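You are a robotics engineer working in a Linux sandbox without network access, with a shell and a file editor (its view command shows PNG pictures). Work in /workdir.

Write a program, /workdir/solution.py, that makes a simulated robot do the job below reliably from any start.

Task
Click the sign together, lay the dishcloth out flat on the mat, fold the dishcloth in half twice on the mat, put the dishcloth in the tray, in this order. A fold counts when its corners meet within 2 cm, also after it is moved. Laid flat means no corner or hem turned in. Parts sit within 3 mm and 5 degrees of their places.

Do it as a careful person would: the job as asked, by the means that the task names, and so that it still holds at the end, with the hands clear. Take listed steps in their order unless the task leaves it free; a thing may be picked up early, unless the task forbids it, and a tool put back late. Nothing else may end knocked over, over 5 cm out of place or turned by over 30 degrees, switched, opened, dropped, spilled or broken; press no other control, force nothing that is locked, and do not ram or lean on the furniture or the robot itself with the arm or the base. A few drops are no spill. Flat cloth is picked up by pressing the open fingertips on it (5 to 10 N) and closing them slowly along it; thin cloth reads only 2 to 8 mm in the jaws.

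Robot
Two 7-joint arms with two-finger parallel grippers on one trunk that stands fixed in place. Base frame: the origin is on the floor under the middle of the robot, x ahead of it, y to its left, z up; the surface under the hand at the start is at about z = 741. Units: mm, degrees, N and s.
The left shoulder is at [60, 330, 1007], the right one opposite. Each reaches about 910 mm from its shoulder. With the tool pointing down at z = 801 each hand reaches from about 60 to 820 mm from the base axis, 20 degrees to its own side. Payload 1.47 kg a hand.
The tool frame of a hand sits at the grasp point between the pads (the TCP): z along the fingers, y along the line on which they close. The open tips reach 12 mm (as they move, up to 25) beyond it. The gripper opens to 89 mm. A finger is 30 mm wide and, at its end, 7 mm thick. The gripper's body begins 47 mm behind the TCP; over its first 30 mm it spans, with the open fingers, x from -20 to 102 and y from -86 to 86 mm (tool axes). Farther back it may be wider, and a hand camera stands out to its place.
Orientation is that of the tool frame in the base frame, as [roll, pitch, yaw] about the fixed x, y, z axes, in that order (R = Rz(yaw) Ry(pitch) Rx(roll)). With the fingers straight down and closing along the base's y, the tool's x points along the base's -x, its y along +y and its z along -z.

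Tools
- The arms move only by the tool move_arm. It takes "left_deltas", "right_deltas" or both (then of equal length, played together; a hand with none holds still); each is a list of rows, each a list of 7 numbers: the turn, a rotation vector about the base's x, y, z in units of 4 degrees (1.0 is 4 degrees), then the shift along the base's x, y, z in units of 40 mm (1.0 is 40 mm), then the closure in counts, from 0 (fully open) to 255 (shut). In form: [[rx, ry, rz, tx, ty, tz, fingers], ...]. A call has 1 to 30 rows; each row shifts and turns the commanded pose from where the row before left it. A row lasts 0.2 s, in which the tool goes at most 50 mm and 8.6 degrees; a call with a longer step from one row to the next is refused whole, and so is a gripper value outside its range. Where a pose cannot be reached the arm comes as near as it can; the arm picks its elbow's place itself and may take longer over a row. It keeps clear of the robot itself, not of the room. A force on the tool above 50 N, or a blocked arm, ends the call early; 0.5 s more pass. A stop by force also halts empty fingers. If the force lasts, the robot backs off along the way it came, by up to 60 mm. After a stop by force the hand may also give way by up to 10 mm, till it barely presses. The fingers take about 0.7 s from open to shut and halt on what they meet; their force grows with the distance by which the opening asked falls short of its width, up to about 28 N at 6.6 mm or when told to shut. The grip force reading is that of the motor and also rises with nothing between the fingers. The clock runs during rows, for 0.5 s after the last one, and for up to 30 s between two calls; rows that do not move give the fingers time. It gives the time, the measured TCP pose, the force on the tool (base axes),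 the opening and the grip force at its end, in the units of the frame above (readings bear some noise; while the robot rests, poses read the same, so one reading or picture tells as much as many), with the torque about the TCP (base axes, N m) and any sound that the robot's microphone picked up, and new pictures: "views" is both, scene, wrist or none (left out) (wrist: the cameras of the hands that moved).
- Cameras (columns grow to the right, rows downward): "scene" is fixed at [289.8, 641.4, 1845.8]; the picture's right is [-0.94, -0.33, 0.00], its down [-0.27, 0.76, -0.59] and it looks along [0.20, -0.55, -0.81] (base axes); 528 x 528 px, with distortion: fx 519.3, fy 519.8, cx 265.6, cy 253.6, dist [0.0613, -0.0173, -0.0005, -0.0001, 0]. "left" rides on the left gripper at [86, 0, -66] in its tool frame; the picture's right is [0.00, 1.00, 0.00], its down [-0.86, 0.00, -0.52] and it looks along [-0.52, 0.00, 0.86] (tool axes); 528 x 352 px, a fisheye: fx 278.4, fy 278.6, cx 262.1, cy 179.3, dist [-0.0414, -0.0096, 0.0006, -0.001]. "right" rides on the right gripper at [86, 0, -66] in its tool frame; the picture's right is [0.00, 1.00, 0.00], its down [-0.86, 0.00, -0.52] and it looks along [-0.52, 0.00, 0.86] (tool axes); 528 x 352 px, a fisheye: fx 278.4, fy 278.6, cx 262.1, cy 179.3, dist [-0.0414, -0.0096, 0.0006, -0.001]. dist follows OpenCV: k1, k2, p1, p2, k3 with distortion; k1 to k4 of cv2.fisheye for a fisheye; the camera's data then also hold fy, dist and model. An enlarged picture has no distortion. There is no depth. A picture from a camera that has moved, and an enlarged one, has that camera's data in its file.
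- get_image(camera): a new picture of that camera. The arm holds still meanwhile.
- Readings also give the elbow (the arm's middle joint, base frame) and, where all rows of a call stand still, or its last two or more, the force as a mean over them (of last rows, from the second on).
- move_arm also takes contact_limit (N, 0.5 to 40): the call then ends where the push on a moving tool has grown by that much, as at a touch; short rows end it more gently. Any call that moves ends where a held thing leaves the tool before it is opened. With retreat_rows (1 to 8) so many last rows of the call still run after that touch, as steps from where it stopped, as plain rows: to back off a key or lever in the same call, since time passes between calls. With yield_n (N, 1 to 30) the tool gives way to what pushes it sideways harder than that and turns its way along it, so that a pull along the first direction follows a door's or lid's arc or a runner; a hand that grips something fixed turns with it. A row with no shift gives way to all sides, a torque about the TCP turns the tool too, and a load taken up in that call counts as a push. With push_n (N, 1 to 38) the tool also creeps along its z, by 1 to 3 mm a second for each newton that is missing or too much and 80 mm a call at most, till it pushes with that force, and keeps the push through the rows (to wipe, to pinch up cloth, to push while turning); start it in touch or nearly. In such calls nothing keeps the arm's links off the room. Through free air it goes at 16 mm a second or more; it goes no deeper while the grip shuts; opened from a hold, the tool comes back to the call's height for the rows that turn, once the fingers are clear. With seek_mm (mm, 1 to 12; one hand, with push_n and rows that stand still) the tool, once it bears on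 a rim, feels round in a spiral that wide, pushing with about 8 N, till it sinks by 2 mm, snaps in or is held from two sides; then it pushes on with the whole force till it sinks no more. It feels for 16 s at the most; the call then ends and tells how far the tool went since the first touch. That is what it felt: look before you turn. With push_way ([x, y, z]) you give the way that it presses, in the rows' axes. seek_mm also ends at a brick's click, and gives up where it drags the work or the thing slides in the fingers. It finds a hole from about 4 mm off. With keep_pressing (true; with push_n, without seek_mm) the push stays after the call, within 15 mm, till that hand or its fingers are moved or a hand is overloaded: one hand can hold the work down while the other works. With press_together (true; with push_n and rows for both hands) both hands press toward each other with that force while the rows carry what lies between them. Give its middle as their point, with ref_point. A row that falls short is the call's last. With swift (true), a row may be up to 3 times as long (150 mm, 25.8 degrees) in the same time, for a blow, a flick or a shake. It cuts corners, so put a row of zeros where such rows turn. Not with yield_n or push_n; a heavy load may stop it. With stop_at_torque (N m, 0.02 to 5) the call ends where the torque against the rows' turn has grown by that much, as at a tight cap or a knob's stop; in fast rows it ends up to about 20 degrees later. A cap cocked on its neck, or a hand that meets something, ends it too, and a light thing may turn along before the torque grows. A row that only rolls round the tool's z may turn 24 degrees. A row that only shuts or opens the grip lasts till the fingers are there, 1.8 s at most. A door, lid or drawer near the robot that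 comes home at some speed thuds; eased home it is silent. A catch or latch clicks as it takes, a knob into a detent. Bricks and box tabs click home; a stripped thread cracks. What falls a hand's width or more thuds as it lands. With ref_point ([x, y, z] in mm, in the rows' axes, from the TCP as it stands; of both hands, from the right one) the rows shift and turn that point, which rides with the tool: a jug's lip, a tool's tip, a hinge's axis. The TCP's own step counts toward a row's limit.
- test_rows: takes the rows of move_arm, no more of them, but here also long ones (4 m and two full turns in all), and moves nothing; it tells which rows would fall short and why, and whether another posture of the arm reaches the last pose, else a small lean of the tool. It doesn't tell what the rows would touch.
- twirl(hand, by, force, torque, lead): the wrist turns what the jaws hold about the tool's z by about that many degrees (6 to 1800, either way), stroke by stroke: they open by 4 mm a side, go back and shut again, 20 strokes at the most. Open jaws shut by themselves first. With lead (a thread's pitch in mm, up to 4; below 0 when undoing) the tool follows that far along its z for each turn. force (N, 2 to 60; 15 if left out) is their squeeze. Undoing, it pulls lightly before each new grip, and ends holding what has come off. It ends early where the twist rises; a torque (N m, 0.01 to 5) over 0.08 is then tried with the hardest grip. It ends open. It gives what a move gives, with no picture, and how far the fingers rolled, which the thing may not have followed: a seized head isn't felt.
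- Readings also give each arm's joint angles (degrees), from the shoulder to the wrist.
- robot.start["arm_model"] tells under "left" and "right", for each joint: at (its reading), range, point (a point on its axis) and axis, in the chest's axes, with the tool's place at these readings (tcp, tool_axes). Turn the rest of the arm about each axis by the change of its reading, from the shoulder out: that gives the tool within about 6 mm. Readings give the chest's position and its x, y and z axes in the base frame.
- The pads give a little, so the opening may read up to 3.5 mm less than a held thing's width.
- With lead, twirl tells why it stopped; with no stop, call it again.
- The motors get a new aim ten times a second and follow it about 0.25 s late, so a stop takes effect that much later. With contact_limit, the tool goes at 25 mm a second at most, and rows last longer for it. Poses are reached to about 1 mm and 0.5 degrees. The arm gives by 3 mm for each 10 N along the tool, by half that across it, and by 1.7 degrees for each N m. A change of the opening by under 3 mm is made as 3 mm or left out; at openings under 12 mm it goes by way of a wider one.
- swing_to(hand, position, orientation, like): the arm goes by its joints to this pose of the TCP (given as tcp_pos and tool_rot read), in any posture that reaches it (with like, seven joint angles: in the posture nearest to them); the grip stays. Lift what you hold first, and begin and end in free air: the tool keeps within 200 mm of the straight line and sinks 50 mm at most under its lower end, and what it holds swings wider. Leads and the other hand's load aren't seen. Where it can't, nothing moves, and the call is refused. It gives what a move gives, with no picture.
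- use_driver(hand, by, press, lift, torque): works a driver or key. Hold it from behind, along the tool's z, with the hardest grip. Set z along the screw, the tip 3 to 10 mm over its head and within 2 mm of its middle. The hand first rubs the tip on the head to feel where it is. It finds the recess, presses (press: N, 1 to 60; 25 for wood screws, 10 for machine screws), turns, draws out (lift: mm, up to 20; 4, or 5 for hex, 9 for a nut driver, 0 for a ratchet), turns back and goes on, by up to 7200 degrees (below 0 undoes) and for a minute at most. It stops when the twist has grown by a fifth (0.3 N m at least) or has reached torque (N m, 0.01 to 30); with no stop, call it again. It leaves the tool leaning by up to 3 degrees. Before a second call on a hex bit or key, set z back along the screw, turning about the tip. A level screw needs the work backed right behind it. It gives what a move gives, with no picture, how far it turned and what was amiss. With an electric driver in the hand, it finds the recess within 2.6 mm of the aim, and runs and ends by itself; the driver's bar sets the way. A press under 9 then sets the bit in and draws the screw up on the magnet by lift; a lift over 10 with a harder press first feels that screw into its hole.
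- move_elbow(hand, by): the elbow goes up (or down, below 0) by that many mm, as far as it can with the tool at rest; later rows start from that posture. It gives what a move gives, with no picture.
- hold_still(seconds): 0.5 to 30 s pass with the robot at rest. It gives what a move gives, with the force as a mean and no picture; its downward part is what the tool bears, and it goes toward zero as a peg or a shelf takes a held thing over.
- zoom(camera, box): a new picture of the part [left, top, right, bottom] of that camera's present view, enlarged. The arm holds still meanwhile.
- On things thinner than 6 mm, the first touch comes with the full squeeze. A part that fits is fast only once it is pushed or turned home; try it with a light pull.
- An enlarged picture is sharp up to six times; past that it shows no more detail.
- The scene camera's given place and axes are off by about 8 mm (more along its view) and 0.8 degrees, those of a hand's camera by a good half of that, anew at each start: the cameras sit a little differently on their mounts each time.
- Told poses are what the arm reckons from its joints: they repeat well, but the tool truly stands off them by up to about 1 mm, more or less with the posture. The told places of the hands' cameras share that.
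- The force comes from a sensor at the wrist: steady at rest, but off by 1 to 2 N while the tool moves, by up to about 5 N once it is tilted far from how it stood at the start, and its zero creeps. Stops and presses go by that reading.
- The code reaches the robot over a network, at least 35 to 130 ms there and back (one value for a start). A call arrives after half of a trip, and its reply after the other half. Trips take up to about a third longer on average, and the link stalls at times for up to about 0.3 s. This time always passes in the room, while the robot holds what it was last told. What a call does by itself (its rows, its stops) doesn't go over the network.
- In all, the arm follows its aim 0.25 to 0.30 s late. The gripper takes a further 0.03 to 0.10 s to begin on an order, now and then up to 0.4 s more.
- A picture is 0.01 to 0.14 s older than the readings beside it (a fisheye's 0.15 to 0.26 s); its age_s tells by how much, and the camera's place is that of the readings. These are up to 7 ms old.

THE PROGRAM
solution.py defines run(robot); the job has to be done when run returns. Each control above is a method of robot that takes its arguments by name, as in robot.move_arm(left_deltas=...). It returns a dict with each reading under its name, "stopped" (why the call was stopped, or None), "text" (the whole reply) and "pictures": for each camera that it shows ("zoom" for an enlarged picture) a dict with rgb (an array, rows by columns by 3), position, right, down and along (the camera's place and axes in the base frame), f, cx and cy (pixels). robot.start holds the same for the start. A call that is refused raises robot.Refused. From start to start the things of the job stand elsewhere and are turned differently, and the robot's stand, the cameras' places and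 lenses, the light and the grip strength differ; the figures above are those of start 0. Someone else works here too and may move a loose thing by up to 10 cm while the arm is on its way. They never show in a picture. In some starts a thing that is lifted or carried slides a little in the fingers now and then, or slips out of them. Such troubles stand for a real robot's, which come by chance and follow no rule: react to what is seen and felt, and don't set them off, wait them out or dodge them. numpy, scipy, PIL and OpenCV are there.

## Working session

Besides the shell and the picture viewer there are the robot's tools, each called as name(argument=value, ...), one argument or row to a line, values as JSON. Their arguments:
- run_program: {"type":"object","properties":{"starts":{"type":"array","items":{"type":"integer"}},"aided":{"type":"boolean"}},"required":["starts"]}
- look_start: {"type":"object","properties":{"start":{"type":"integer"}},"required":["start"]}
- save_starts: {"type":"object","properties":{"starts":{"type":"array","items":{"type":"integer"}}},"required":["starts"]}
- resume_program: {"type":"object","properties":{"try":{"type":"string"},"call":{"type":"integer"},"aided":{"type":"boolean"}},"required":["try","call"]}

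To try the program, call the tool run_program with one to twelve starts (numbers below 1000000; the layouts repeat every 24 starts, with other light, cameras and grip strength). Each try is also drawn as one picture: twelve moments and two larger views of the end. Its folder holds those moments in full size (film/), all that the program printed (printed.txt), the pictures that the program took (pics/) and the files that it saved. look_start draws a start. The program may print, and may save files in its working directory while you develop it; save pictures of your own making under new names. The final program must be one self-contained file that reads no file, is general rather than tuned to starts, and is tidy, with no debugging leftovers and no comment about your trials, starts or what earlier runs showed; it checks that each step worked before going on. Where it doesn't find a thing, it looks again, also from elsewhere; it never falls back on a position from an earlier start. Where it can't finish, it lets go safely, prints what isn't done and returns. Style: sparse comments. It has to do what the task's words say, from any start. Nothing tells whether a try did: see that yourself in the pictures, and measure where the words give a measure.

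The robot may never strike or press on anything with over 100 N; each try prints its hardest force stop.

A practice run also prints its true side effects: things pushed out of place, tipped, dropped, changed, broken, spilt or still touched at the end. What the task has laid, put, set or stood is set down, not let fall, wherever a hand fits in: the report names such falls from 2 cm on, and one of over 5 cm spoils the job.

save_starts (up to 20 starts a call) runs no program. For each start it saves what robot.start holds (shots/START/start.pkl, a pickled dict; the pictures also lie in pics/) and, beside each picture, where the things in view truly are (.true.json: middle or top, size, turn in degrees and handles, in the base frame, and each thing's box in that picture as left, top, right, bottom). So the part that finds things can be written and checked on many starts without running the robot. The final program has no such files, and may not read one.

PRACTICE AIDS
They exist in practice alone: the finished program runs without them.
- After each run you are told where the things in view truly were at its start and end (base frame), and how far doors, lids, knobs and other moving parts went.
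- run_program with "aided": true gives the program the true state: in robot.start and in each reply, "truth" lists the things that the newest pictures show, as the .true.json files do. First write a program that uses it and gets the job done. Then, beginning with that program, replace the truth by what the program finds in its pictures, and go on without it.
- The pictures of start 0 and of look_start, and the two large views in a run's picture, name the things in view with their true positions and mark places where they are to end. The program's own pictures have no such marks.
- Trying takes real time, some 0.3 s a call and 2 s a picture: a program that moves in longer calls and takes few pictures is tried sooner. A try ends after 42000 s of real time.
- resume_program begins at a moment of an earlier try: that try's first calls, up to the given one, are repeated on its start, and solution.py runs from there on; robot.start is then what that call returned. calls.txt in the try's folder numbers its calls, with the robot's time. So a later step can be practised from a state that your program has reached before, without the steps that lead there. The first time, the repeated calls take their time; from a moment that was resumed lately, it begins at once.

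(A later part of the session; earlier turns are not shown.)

```bash
cd /workdir; ls; wc -l src/*.py; cat fin.sh mk.sh
```

```text
dev
fin.sh
lastz.sh
lastz2.sh
lg.sh
mk.sh
ms.sh
ov.sh
pics
pk.sh
runs
shots
solution.py
src
start0
states
tmp
   415 src/a_core.py
    81 src/b_view.py
   124 src/c_fit.py
   254 src/d_parts.py
   145 src/dbg.py
   447 src/e_chart.py
   144 src/f_plan.py
   395 src/g_sign.py
   244 src/h_cloth.py
   206 src/i_fold.py
    88 src/j_main.py
  2543 total
#!/bin/bash
# final build: src without dbg lines, CFG inlined
cd /workdir; python3 - <<'P'
import glob,re
s=''.join(open(f).read() for f in sorted(glob.glob('src/[a-z]_*.py')))
s=''.join(l for l in s.splitlines(True) if not l.rstrip().endswith('#dbg'))
CFG=eval(re.search(r"CFG=(dict\(.*\))",open('src/dbg.py').read())[1])
s=re.sub(r"CFG\['(\w+)'\]",lambda m:repr(CFG[m[1]]),s)
open('solution.py','w').write(s)
P
python3 -m pyflakes solution.py 2>/dev/null; grep -nE "dbg|CFG|report\(" solution.py
#!/bin/bash
cd /workdir; cat src/[a-z]_*.py src/dbg.py dev/$1.py > solution.py
```

```bash
cd /workdir; cat src/a_core.py
```

```text
"""Click the price sign together, then lay out, fold twice and put away the dishcloth."""
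import collections
import contextlib
import functools
import itertools
import re

import cv2
import numpy as np
from scipy.optimize import least_squares
from scipy.spatial.transform import Rotation

X, Y, Z = np.eye(3)
TABLE = 740.0
MAT = 741.0


class Failed(Exception):
    """A step did not work."""


class Hopeless(Exception):
    """Trying again will not help."""


# ---------------------------------------------------------------- geometry

def unit(v):
    v = np.asarray(v, float)
    return v / np.linalg.norm(v, axis=-1, keepdims=True)


def norm(v):
    return np.linalg.norm(v, axis=-1)


def sin(deg):
    return np.sin(np.radians(deg))


def cos(deg):
    return np.cos(np.radians(deg))


def wrap(deg, period=360):
    return (deg + period / 2) % period - period / 2


def heading(deg):
    return np.array([cos(deg), sin(deg), 0.0])


def bearing(v):
    return np.degrees(np.arctan2(v[1], v[0]))


def at(p, z):
    return np.array([p[0], p[1], z], float)


def turn(axis, deg):
    return Rotation.from_rotvec(unit(axis) * np.radians(deg)).as_matrix()


def turn_between(R0, R1):
    return Rotation.from_matrix(R1 @ R0.T).as_rotvec(degrees=True)


def tool(azimuth, tilt=0.0, roll=0.0):
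    """Fingers down, camera side toward the azimuth; a positive tilt points them to that side."""
    return turn(Z, azimuth) @ turn(Y, -tilt) @ turn(X, roll) @ np.diag([1.0, -1.0, -1.0])


def tip(width):
    """How far the fingertips reach beyond the TCP at this opening."""
    return 12 + 13 * np.sqrt(max(0.0, 1 - (width / 89) ** 2))


def ramp(n):
    return np.arange(1, n + 1) / n


def polyline(points, step):
    points = np.array(points, float)
    s = np.r_[0, np.cumsum(norm(np.diff(points, axis=0)))]
    marks = ramp(int(np.ceil(s[-1] / step))) * s[-1]
    return np.stack([np.interp(marks, s, column) for column in points.T], 1)


class Box:
    def __init__(self, centre, R, size):
        self.centre, self.R, self.half = np.array(centre, float), R, np.array(size, float) / 2

    def lattice(self):
        return block(*np.outer(self.half, np.linspace(-1, 1, 7))) @ self.R.T + self.centre

    def distance(self, points):
        d = np.abs((points - self.centre) @ self.R) - self.half
        return norm(np.maximum(d, 0)) + np.minimum(d.max(-1), 0)

    def hides(self, origin, points, margin):
        start, ways = (origin - self.centre) @ self.R, (points - origin) @ self.R + 1e-9
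        a, b = (-self.half - margin - start) / ways, (self.half + margin - start) / ways
        enter, leave = np.minimum(a, b).max(-1), np.maximum(a, b).min(-1)
        return (enter < leave) & (enter < 1) & (enter > 0)


def boxed(pieces, p, R):
    return [Box(p + R @ (piece.min(0) + piece.max(0)) / 2, R, np.ptp(piece, axis=0)) for piece in pieces]


def balls_in(low, high, radius):
    """Spheres (x, y, z, r) that line the inside of a box."""
    low, high = np.array(low) + radius, np.array(high) - radius
    axes = [np.linspace(a, b, 1 + int(np.ceil(abs(b - a) / (1.6 * radius) - 1e-6))) for a, b in zip(low, high)]
    return np.array([(*p, radius) for p in itertools.product(*axes)])


@functools.lru_cache(None)
def hand_shape(width):
    w, t = width / 2, tip(width)
    linkage = [(x, w + y, t - z, 10) for x in (-4, 4) for y, z in ((10, 46), (22, 55), (34, 64), (42 - w / 5, 68 + w / 4))]
    finger = np.vstack([balls_in((-15, w, t - 14), (15, w + 7, t), 3.5),
                        balls_in((-15, w, t - 44), (15, w + 14, t - 13), 7), linkage])
    body = np.vstack([balls_in((-24, -51, -75), (24, 51, -46), 12),
                      balls_in((-36, -52, -175), (36, 52, -70), 26),
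                      balls_in((-54, -18, -122), (-30, 18, -80), 12),
                      balls_in((76, -20, -102), (110, 20, -60), 14),
                      [(45, 0, -115, 12), (65, 0, -103, 12), (0, 0, -200, 44), (0, 0, -245, 48)]])
    return np.vstack([finger, finger * [1, -1, 1, 1], body])


# ---------------------------------------------------------------- kinematics

class Chain:
    """Batched kinematics of one arm, from the model that the robot tells."""

    def __init__(self, start, side):
        model = start["arm_model"][side]
        origin, axes = np.array(start["chest position"]), np.array(start["chest axes"])
        self.zero, self.limits = np.array(model["at"]), np.array(model["range"])
        self.points = np.array(model["point"]) @ axes + origin
        self.axes = unit(np.array(model["axis"]) @ axes)
        self.tcp = np.array(model["tcp"]) @ axes + origin
        self.frame = Rotation.from_matrix((np.array(model["tool_axes"]) @ axes).T).as_matrix()
        self.skew = np.array([np.cross(np.eye(3), a) for a in self.axes])
        self.shoulder, self.balked = self.points[0], np.empty((0, 7))

    def forward(self, q):
        d = np.radians(q - self.zero)[..., None, None]
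        turns = np.eye(3) + np.sin(d) * self.skew + (1 - np.cos(d)) * (self.skew @ self.skew)
        R, t = np.tile(np.eye(3), (len(q), 1, 1)), np.zeros((len(q), 3))
        points, axes = np.empty((2, len(q), 7, 3))
        for i in range(7):
            points[:, i], axes[:, i] = R @ self.points[i] + t, R @ self.axes[i]
            R = R @ turns[:, i]
            t = points[:, i] - R @ self.points[i]
        return R @ self.tcp + t, R @ self.frame, points, axes

    def linearise(self, q, p, R):
        p0, R0, points, axes = self.forward(q)
        error = np.c_[p - p0, 200 * Rotation.from_matrix(R @ R0.swapaxes(1, 2)).as_rotvec()]
        return error, np.concatenate([np.cross(axes, p0[:, None] - points), 200 * axes], 2)

    def solve(self, p, R, q, relax=30):
        """Joint angles and a strain figure (above 10: out of reach) for each pose, starting from q."""
        weight = np.array([0, 0, 60, 0, 20, 0, 3.0])
        for i in range(relax + 12):
            error, Jt = self.linearise(q, p, R)
            error *= np.minimum(1, 120 / (norm(error) + 1e-9))[:, None]
            pull = weight * (i < relax)
            step = np.linalg.solve(Jt @ Jt.swapaxes(1, 2) + np.diag(pull + 40),
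                                   Jt @ error[..., None] - (pull * np.radians(q))[..., None])[..., 0]
            q = np.clip(q + np.clip(np.degrees(step), -20, 20), self.limits[:, 0] + 3, self.limits[:, 1] - 3)
        error, Jt = self.linearise(q, p, R)
        margin = np.minimum(q - self.limits[:, 0], self.limits[:, 1] - q)
        agility = np.linalg.svd(Jt, compute_uv=False)[:, -1]
        strain = ((q[:, 2] / 50) ** 2 + (q[:, 4] / 70) ** 2 + (q[:, 6] / 170) ** 2
                  + (np.maximum(0, 25 - margin) ** 2).sum(1) / 80
                  + (np.maximum(0, 50 - q[:, 3]) / 9) ** 2 + (np.maximum(0, 50 - agility) / 18) ** 2
                  + 5 * (np.abs(q[:, None] - self.balked).max(2) < 10).sum(1))
        return q, strain + np.where(norm(error) > 1, 100 + norm(error), 0)

    def postures(self, p, R):
        """The most relaxed posture, elbow up, for each pose."""
        p, R = np.reshape(p, (-1, 3)), np.reshape(R, (-1, 3, 3))
        out = p - 240 * R[:, :, 2] - self.shoulder
        base = np.degrees(np.arctan2(out[:, 1], out[:, 0])) * self.axes[0, 2].round()
        seeds = np.array([(0, 10, 0, 105, q5, q6, q7) for q5, q6 in ((0, 60), (0, -40), (50, 40), (-50, 40))
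                          for q7 in (-110, 0, 110)], float)
        q = np.tile(seeds, (len(p), 1))
        q[:, 0] = np.repeat(base, len(seeds))
        q, strain = self.solve(np.repeat(p, len(seeds), 0), np.repeat(R, len(seeds), 0), q)
        best = strain.reshape(len(p), -1).argmin(1) + np.arange(len(p)) * len(seeds)
        return q[best], strain[best]

    def links(self, q):
        """Spheres along the base, the upper arm and the cranked forearm."""
        points, axes = self.forward(q)[2:]
        shoulder, elbow, wrist = points[:, 1], points[:, 3], points[:, 4]
        crank = wrist - axes[:, 4] * ((wrist - elbow) * axes[:, 4]).sum(1, keepdims=True) * 0.7
        balls = [np.c_[a + (b - a) * t, np.full(len(q), radius)] for a, b, radius, count
                 in ((shoulder - Z * 200, shoulder, 76.0, 2), (shoulder, elbow, 66.0, 4), (elbow, crank, 58.0, 2), (crank, wrist, 52.0, 4))
                 for t in ramp(count)]
        return np.stack(balls, 1)


# ---------------------------------------------------------------- motion

class Rig:
    """The robot with its latest readings and what is known to stand around it."""

    def __init__(self, robot):
        self.robot, self.reading, self.settled, self.rows_played = robot, robot.start, False, 0
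        self.fixtures, self.parts = {"unseen": [Box((950, 0, TABLE + 130), np.eye(3), (460, 1400, 260))]}, []
        self.trunk = Box((-35, 0, 1100), np.eye(3), (140, 340, 720))
        self.mat, self.tray, self.low, self.high, self.doubted = None, None, None, None, []
        self.strayed, self.uncovered, self.clicks = False, False, 0
        self.left, self.right = self.hands = Hand(self, "left"), Hand(self, "right")

    def call(self, control, **arguments):
        try:
            reply = getattr(self.robot, control)(**arguments)
        except self.robot.Refused as why:
            raise Failed(f"{control} was refused: {why}") from None
        if "left_tcp_pos" in reply:
            self.reading, self.settled = reply, control == "hold_still"
        self.clicks += "snap" in reply["text"]
        return reply

    disturbed = property(lambda self: self.strayed or self.uncovered or any(part.fumbled > 1 for part in self.parts))

    def all(self, kind):
        return [part for part in self.parts if type(part) is kind]

    def settle(self):
        """Pictures lag behind the readings, so they only count once the arms have come to rest."""
        if not self.settled:
            self.call("hold_still", seconds=0.8)

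    def play(self, tracks, **options):
        """Runs (position, orientation, opening) rows for each hand; None keeps a value. Returns why it stopped."""
        for first in range(0, len(next(iter(tracks.values()))), 30):
            before = {hand: (hand.aim_p, hand.aim_R) for hand in tracks}
            rows = {hand.side + "_deltas": [hand.row(*pose) for pose in track[first:first + 30]]
                    for hand, track in tracks.items()}
            try:
                stopped = self.call("move_arm", views="none", **rows, **options)["stopped"]
            except Failed:
                for hand, aim in before.items():
                    hand.aim_p, hand.aim_R = aim
                raise
            self.rows_played = first + next((int(n) for n in re.findall(r"in row (\d+)", stopped or "")), 30)
            for hand in tracks:
                if stopped or "push_n" in options:
                    hand.aim_p = hand.p
                if stopped and norm(turn_between(hand.R, hand.aim_R)) > 1.5:
                    hand.aim_R = hand.R
            if stopped:
                return stopped
        return None

    def clearance(self, balls, ignore=(), floor=True):
        """Least gap between each set of spheres and the room."""
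        gap = balls[..., 2] - TABLE if floor else np.full(balls.shape[:-1], 999.0)
        loose = [part.boxes() for part in self.parts if part not in ignore and not part.holder]
        for box in itertools.chain([self.trunk], *self.fixtures.values(), *loose):
            gap = np.minimum(gap, box.distance(balls[..., :3]))
        return (gap - balls[..., 3]).min(-1)


class Hand:
    def __init__(self, rig, side):
        self.rig, self.side = rig, side
        self.sign = 1 if side == "left" else -1
        self.chain = Chain(rig.robot.start, side)
        self.aim_p, self.aim_R = self.p, self.R
        self.opening = 0.0 if self.read("finger_force") > 10 else float(self.width)
        self.held, self.squeezed = None, 0.0
        self.eye = Eye(self)

    def read(self, name):
        return np.array(self.rig.reading[f"{self.side}_{name}"], float)

    p = property(lambda self: self.read("tcp_pos"))
    R = property(lambda self: Rotation.from_euler("xyz", self.read("tool_rot"), degrees=True).as_matrix())
    q = property(lambda self: self.read("joint angles"))
    width = property(lambda self: self.read("gripper_width"))
    force = property(lambda self: self.read("ft_force"))
    torque = property(lambda self: self.read("wrist_torque"))
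    other = property(lambda self: self.rig.right if self.sign > 0 else self.rig.left)

    def outward(self, p):
        return bearing(p - self.chain.shoulder)

    def row(self, p, R, opening):
        p = self.aim_p if p is None else np.array(p, float)
        R = self.aim_R if R is None else R
        self.opening = self.opening if opening is None else float(opening)
        row = [*turn_between(self.aim_R, R) / 4, *(p - self.aim_p) / 40, np.clip(255 * (1 - self.opening / 89), 0, 255)]
        self.aim_p, self.aim_R = p, R
        return [float(v) for v in row]

    def play(self, track, **options):
        return self.rig.play({self: track}, **options)

    def line(self, p=None, R=None, opening=None, step=25.0, rows=None):
        p = self.aim_p if p is None else np.array(p, float)
        spin = np.zeros(3) if R is None else turn_between(self.aim_R, R)
        rows = rows or int(max(1, np.ceil(norm(p - self.aim_p) / step), np.ceil(norm(spin) / 6)))
        return [(self.aim_p + (p - self.aim_p) * t,
                 Rotation.from_rotvec(spin * t, degrees=True).as_matrix() @ self.aim_R, opening) for t in ramp(rows)]

    def move(self, p=None, R=None, opening=None, step=25.0, rest=0):
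        """A straight move through free air, which has to arrive."""
        p, R = self.aim_p if p is None else p, self.aim_R if R is None else R
        for _ in range(2):
            stopped = self.play(self.line(p, R, opening, step) + [(None, None, None)] * rest)
            if stopped:
                break
            if norm(self.p - p) < 3 and norm(turn_between(self.R, R)) < 2:
                return
            self.aim_p, self.aim_R = self.p, self.R
        raise Failed(f"the {self.side} hand did not arrive: {stopped or 'out of reach'}")

    def grip(self, opening):
        if opening != self.opening:
            self.play([(None, None, opening)] + [(None, None, None)] * (2 if opening == 0 else 0))

    def shape(self, p, R, opening):
        balls = np.vstack([hand_shape(round(float(opening))), *([self.held.balls()] if self.held else [])])
        centres = np.einsum("nij,kj->nki", np.reshape(R, (-1, 3, 3)), balls[:, :3]) + np.reshape(p, (-1, 1, 3))
        return np.concatenate([centres, np.broadcast_to(balls[:, 3:], (*centres.shape[:2], 1))], 2)

    def body(self, q, opening):
        p, R = self.chain.forward(q)[:2]
        return np.concatenate([self.shape(p, R, opening), self.chain.links(q)], 1)

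    def room(self, q, opening, ignore=(), alone=False):
        """Least gap to the room and, unless that is going to make way, to the other arm in each posture."""
        mine = self.body(q, opening)
        if alone:
            return self.rig.clearance(mine, ignore)
        theirs = self.other.body(self.other.q[None], self.other.width)[0]
        large, theirs = mine[:, mine[0, :, 3] > 10], theirs[theirs[:, 3] > 10]
        apart = norm(large[:, :, None, :3] - theirs[:, :3]) - large[:, :, None, 3] - theirs[:, 3]
        return np.minimum(self.rig.clearance(mine, ignore), apart.min((1, 2)) - 30)

    def routes(self, goal):
        """Ways to the goal in joint space: straight, with the arm raised, with the base turning apart, and by detours."""
        start, base = self.q, np.arange(7) == 0
        ups = [np.array([0, -lift, 0, fold, 0, 0, 0.0]) for lift, fold in ((12, 0), (20, 15), (32, 20), (45, 35))]
        detours = (start + goal) / 2 + np.random.default_rng(0).normal(size=(80, 7)) * np.linspace(12, 40, 80)[:, None]
        vias = [[start + up, goal + up] for up in ups] + [[via] for via in (np.where(base, start, goal), np.where(base, goal, start), *detours)]
        return [[start, goal]] + [[start, *np.clip(via, *(self.chain.limits + [6, -6]).T), goal] for via in vias]

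    def route(self, goal):
        """The first way that keeps well clear, or else the clearest."""
        ends, best = self.room(np.array([self.q, goal]), self.width).min(), (-np.inf, None)
        for i, via in enumerate(self.routes(goal)):
            gap = self.room(polyline(via, 4), self.width).min()
            if gap > best[0]:
                best = gap, via
            if best[0] > min(30 if i < 4 else 15, ends - 2):
                break
        if best[0] < min(6, ends - 2):
            dbg2('route', self.q.round(), goal.round(), self.other.q.round(), best[0], ends)  #dbg
            raise Failed(f"no clear way for the {self.side} arm")
        return best[1]

    def swing(self, q):
        """Goes to a posture along the joints' straight line, in parts that the robot takes as given."""
        start = self.q
        p = self.chain.forward(start + (q - start) * np.linspace(0, 1, 13)[:, None])[0]
        bulge = norm(p - np.linspace(p[0], p[-1], 13)).max()
        if bulge > 120 or p[:, 2].min() < min(p[0, 2], p[-1, 2]) - 30:
            self.swing((start + q) / 2)
            return self.swing(q)
        p, R = (v[0] for v in self.chain.forward(q[None])[:2])
        try:
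            stopped = self.rig.call("swing_to", hand=self.side, position=p.tolist(), like=q.tolist(),
                                    orientation=Rotation.from_matrix(R).as_euler("xyz", degrees=True).tolist())["stopped"]
        except Failed:
            if np.abs(q - start).max() < 25:
                raise
            self.swing((start + q) / 2)
            return self.swing(q)
        self.aim_p, self.aim_R = (self.p, self.R) if stopped else (p, R)
        if stopped:
            raise Failed(f"the {self.side} arm was stopped: {stopped}")

    def go(self, p, R, q=None):
        if q is None:
            (q,), (strain,) = self.chain.postures(p, R)
            if strain > 100:
                raise Failed(f"the {self.side} arm cannot reach {np.round(p)}")
        if np.abs(q - self.q).max() < 12 and self.room(polyline([self.q, q + 1e-3], 3), self.width).min() > 10:
            return self.move(p, R)
        try:
            for posture in self.route(q)[1:]:
                self.swing(posture)
        except Failed:
            self.chain.balked = np.vstack([self.chain.balked, q])
            raise

    def home_in(self, p, R):
        """Corrects for the play in the joints."""
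        self.move(p, R, step=10, rest=2)
        if norm(self.p - p) > 0.4:
            self.move(self.aim_p + p - self.p, rest=2)

    def park(self):
        p = np.array([330, self.sign * 600, 1010.0])
        if norm(self.p - p) > 20:
            self.go(p, tool(self.outward(p)))
```

```bash
cd /workdir; cat src/f_plan.py src/j_main.py
```

```text
# ---------------------------------------------------------------- choosing grips

HOVER = 50.0


def compose(pose, local):
    return pose[0] + pose[1] @ local[0], pose[1] @ local[1]


def opening_for(width):
    return float(np.clip(width + 15, 28, 89))


def effort(hand, grips, poses, part=None):
    """How hard each grip is in each pose, infinite if impossible: as the part is taken, or as the given part is held."""
    cost, free = np.full((len(grips), len(poses)), np.inf), []
    for (i, grip), (j, pose) in itertools.product(enumerate(grips), enumerate(poses)):
        p, R = compose(pose, grip.hold if part else grip.take)
        if norm(p - 240 * R[:, 2] - hand.chain.shoulder) > 760 or R[2, 2] > -0.1:
            continue
        balls = hand.shape(p + np.outer((0, 0.4, 1), Z * HOVER), np.tile(R, (3, 1, 1)), opening_for(grip.width))
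        above = balls[0, :, 2] - balls[0, :, 3] - TABLE
        gap = hand.rig.clearance(balls, [part], floor=False).min()
        if gap > 2 and above.min() > -1 and above[balls[0, :, 3] > 8].min() > 5:
            free.append((i, j, p, R, max(0, 6 - gap) / 2))
    if free:
        i, j, p, R, tight = map(np.array, zip(*free))
        q, strain = hand.chain.postures(p, R)
        strain = np.maximum(strain, hand.chain.solve(p + Z * HOVER, R, q, relax=0)[1])
        clear = hand.rig.clearance(hand.chain.links(q), [part]) > 10
        cost[i, j] = np.where((strain < 25) & clear, strain + tight, np.inf)
    return cost


def best_few(hand, grips, cost, count):
    order = np.argsort(cost)[:min(count, np.isfinite(cost).sum())]
    return hand, [grips[i] for i in order], np.array(cost)[order]


def cheapest(ways, poses, part):
    """For each pose, the (cost, hand, grip) that brings the part there best."""
    best = [(np.inf, None, None)] * len(poses)
    for hand, grips, cost in ways:
        total = effort(hand, grips, poses, part) + cost[:, None]
        for j in range(len(poses) if grips else 0):
            if total[:, j].min() < best[j][0]:
                best[j] = total[:, j].min(), hand, grips[total[:, j].argmin()]
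    return best


def seating(hand, part, grips, seats, count):
    """The few of these grips that bring the part to one of its seats most easily."""
    return best_few(hand, grips, effort(hand, grips, seats, part).min(1) + [grip.drawback for grip in grips], count)


def plan(rig, part, seats, spot):
    """Hand, grip, pose and whether that is a seat or only a step toward one on the spot; None if no hand can take the part."""
    grips, rests = part.grips(), part.rests(spot)
    costs = [effort(hand, grips, [part.pose])[:, 0] + [grip.drawback for grip in grips] for hand in rig.hands]

    def takes(suitable, count):
        return [best_few(hand, grips, np.where(suitable, cost, np.inf), count) for hand, cost in zip(rig.hands, costs)]

    plans = [(*way, pose, True) for way, pose in zip(cheapest(takes([grip.firm for grip in grips], 20), seats, part), seats)]
    if min(way[0] for way in plans) > 9 and rests:
        finals = [grip for grip in type(part)(*rests[0]).grips() if grip.firm and grip.drawback < 2]
        onward = [seating(hand, part, finals, seats, 4) for hand in rig.hands]
        rise = np.array([rests[0][1][2] @ grip.hold[1] for grip in grips])
        first = cheapest(takes((rise[:, 0] > -0.7) & (rise[:, 2] < -0.45), 8), rests, part)
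        for (cost, hand, grip), then, pose in zip(first, cheapest(onward, rests, part), rests):
            plans.append((0.6 * (cost + then[0]) + 5, hand, grip, pose, False))
    if min(way[0] for way in plans) > 25 and rests:
        shifts = part.shifts(spot)
        plans += [(25 + cost, hand, grip, pose, False) for (cost, hand, grip), pose in zip(cheapest(takes(True, 8), shifts, part), shifts)]
    best = min(plans, key=lambda way: way[0])
    return best[1:] if best[0] < 60 else None


def carrying(card, pinched, goal):
    """The track on which a tool, given in the card's frame, lifts the flat card and brings it to the goal."""
    (p, R), spin = card.pose, turn_between(card.R, goal[1])
    high, end = card.centre + Z * 60, Card(*goal).centre
    way = [(card.centre + Z * z, R) for z in (0, 3, 8, 16, 28, 44, 60)]
    way += [(high + (end - high) * t, Rotation.from_rotvec(spin * t, degrees=True).as_matrix() @ R)
            for t in ease(int(6 + max(norm(spin) / 3, norm(end - high) / 10)))]
    return [compose((centre - R[:, 2] * card.height / 2, R), pinched) for centre, R in way]


def plan_hand_over(rig, card, seats, spot):
    """Stances of the giving and the taking hand, the place where they meet, the new grip and its seat; None if there are none."""
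    (p, R), top, goals, pinches, offers = card.pose, bearing(card.R[:, 2]), [], [], []
    for shift, spin in itertools.product((0 * Y, 90 * Y, -90 * Y), range(-180, 180, 30)):
        held_out = turn(heading(top + spin - 90), 20) @ turn(Z, spin) @ R
        goals.append((spot + shift + Z * 85 - held_out[:, 2] * card.height / 2, held_out))
    for spin, tilt in ((0, 14), (0, 25), (180, -14), (180, -25), (0, -12), (180, 12)):
        axes = tool(top + spin, tilt)
        pinches.append((R.T @ (card.centre - p - axes[:, 2] * tip(84) + axes[:, 0] * 15 * np.sign(tilt)), R.T @ axes))
    finals = [grip for grip in Card(0 * Z, np.eye(3)).grips() if np.allclose(grip.take[1], grip.hold[1])]
    for hand in rig.hands:
        for (cost, _, grip), goal in zip(cheapest([seating(hand, card, finals, seats, 12)], goals, card), goals):
            offers += [(cost + norm(turn_between(R, goal[1])) / 40 + norm(goal[0] - p) / 150, hand, grip, goal)] if grip else []
    for _, taker, grip, goal in sorted(offers, key=lambda offer: offer[0])[:25]:
        takes = stances(taker, [[compose(goal, grip.hold)]], 28, 0, 1, [card])
        gives = stances(taker.other, [carrying(card, pinched, goal) for pinched in pinches], 89, np.array([0, 0, 0, 0, 3, 3]), 9, [card], 1)
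        with contextlib.suppress(Failed):
            pair = best_pair([give._replace(bodies=give.bodies[-1:]) for give in gives], takes, 25)
            return *pair, goal, grip, seats[effort(taker, [grip], seats, card)[0].argmin()]
    return None


def pressing_poses(hand, part):
    """Places, orientations and drawbacks with which the nearly shut fingertips can come to bear on the part."""
    body, length, poses = part.pieces()[0], bearing(part.R[:, 2 if type(part) is Post else 0]), []
    for along, spin, tilt, roll in itertools.product((0, 20, -20), (0, 180), (0, 25, -25, 45, -45), (0, 20, -20, 35, -35, 50, -50)):
        R = tool(length + spin, tilt, roll)
        tips = at(body.mean(0), body[:, 2].max()) + heading(length) * along + (R[:, 0] * np.sign(R[2, 0]) * 15 if tilt else 0)
        tips = tips + turn(Z, length + spin) @ (0, -7 * sin(roll), -4 * abs(sin(roll)))
        poses.append((tips - R[:, 2] * tip(10), R, abs(along) / 10 + abs(tilt) / 10 + abs(roll) / 6))
    p, R, cost = map(np.array, zip(*poses))
    gaps = [hand.rig.clearance(hand.shape(p + lead(R) * back, R, 10), [part], floor=False) for back in (0, 20, 40, 60)]
    usable = (np.min(gaps, 0) > 1) & (hand.chain.postures(p, R)[1] < 15)
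    return p[usable], R[usable], cost[usable]


def way_out(rig, part, spot):
    """The stance in which the fingertips draw the part to where it lies freer."""
    shifts = np.array([heading(yaw) * length for yaw in range(0, 360, 10) for length in (45, 85, 125)])
    steps = np.linspace(0, shifts, 13).swapaxes(0, 1)
    gaps = rig.clearance(part.balls() + np.pad(steps, ((0, 0), (0, 0), (0, 1)))[:, :, None], [part], floor=False)
    ends = part.centre + shifts
    merit = np.minimum(gaps[:, -1], 70) - norm(ends - spot) / 4
    possible = (gaps.min(1) > np.minimum(gaps[:, 0], 6) - 1.5) & ((ends[:, :2] > rig.low + 60) & (ends[:, :2] < rig.high - 60)).all(1)
    starts = {hand: pressing_poses(hand, part) for hand in rig.hands}
    for i in sorted(np.flatnonzero(possible), key=lambda i: -merit[i])[:30]:
        choices = []
        for hand, (places, tools, cost) in starts.items():
            holds = (np.abs(tools[:, 2, 1]) < 0.4) | (np.abs(tools[:, :, 1] @ unit(shifts[i])) < 0.2)
            tracks = [[(p + step, R) for step in steps[i]] for p, R in zip(places[holds], tools[holds])]
            choices += stances(hand, tracks, 10, cost[holds], 7, [part], 1) if tracks else []
        if choices:
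            return easiest(choices)
    raise Failed(f"no hand can get at the {part.name}")


# ---------------------------------------------------------------- the job

def persist(rig, step, *arguments):
    """Runs a step, which begins by looking, until it has worked."""
    for attempt in range(3):
        try:
            return step(rig, attempt, *arguments)
        except Failed as why:
            print(f"Trying again: {why}.")
            back_off(rig)
    raise Hopeless("it failed three times")


def first_fold(rig, attempt):
    cloth = lay_out(rig, rig.mat[0] + Y * (0 if attempt else 350))
    rig.left_to_do.pop("laying the cloth out", None)
    with contextlib.suppress(Failed):
        see_tray(rig)
    place, yaw = strip_place(rig)
    dbg('place', fmt(place - rig.mat[0]), round(yaw)); ORDER[:] = [ORDER[i] for i in (1, 2, 3, 0)]  #dbg
    fold_lengthwise(rig, cloth, place, yaw)
    return place


def second_fold(rig, attempt, place):
    strip = see_cloth(rig, place, HALF)
    report(rig, strip, 'strip')  #dbg
    if not strip.is_neat(0.88 - 0.03 * attempt):
        raise Failed("the first fold is not neat")
    return fold_across(rig, strip)


def into_tray(rig, attempt, place):
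    see_tray(rig)
    quarter = see_cloth(rig, place, QUARTER)
    report(rig, quarter, 'quarter'); rig.right.eye.zoom(quarter.p, 260)  #dbg
    if not quarter.is_neat(0.88 - 0.03 * attempt):
        raise Failed("the second fold is not neat")
    rig.left_to_do.pop("folding the cloth", None)
    put_away(rig, quarter, CFG['bite'] + 3 * attempt)


def check_tray(rig, attempt):
    laid = Cloth(see_tray(rig), QUARTER)
    report(rig, laid, 'tray'); rig.right.eye.zoom(laid.p, 300)  #dbg
    if laid.match < 0.7:
        raise Hopeless("the cloth does not lie folded in the tray")


def withdraw(rig):
    """Sets down whatever is still held and takes the hands away."""
    for hand in rig.hands:
        with contextlib.suppress(Failed):
            if hand.held:
                put_aside(hand)
    for hand in rig.hands * 2:
        with contextlib.suppress(Failed):
            back_off(rig)
            hand.park()


def do_sign(rig):
    build_sign(rig)
    rig.left_to_do.pop("clicking the sign together")


def do_cloth(rig):
    place = persist(rig, first_fold)
    place = persist(rig, second_fold, place)
    persist(rig, into_tray, place)
    persist(rig, check_tray)
    rig.left_to_do.pop("putting the cloth in the tray")


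def run(robot):
    rig = Rig(robot)
    rig.left_to_do = dict.fromkeys(("clicking the sign together", "laying the cloth out", "folding the cloth", "putting the cloth in the tray"))
    try:
        survey(rig)
        do_sign(rig)
        keep(rig); sign_report(rig)  #dbg
        do_cloth(rig)
    except (Failed, Hopeless) as why:
        print(f"Stopped: {why}.")
    withdraw(rig)
    print(f"Not done: {'; '.join(rig.left_to_do)}." if rig.left_to_do else "Done.")
```

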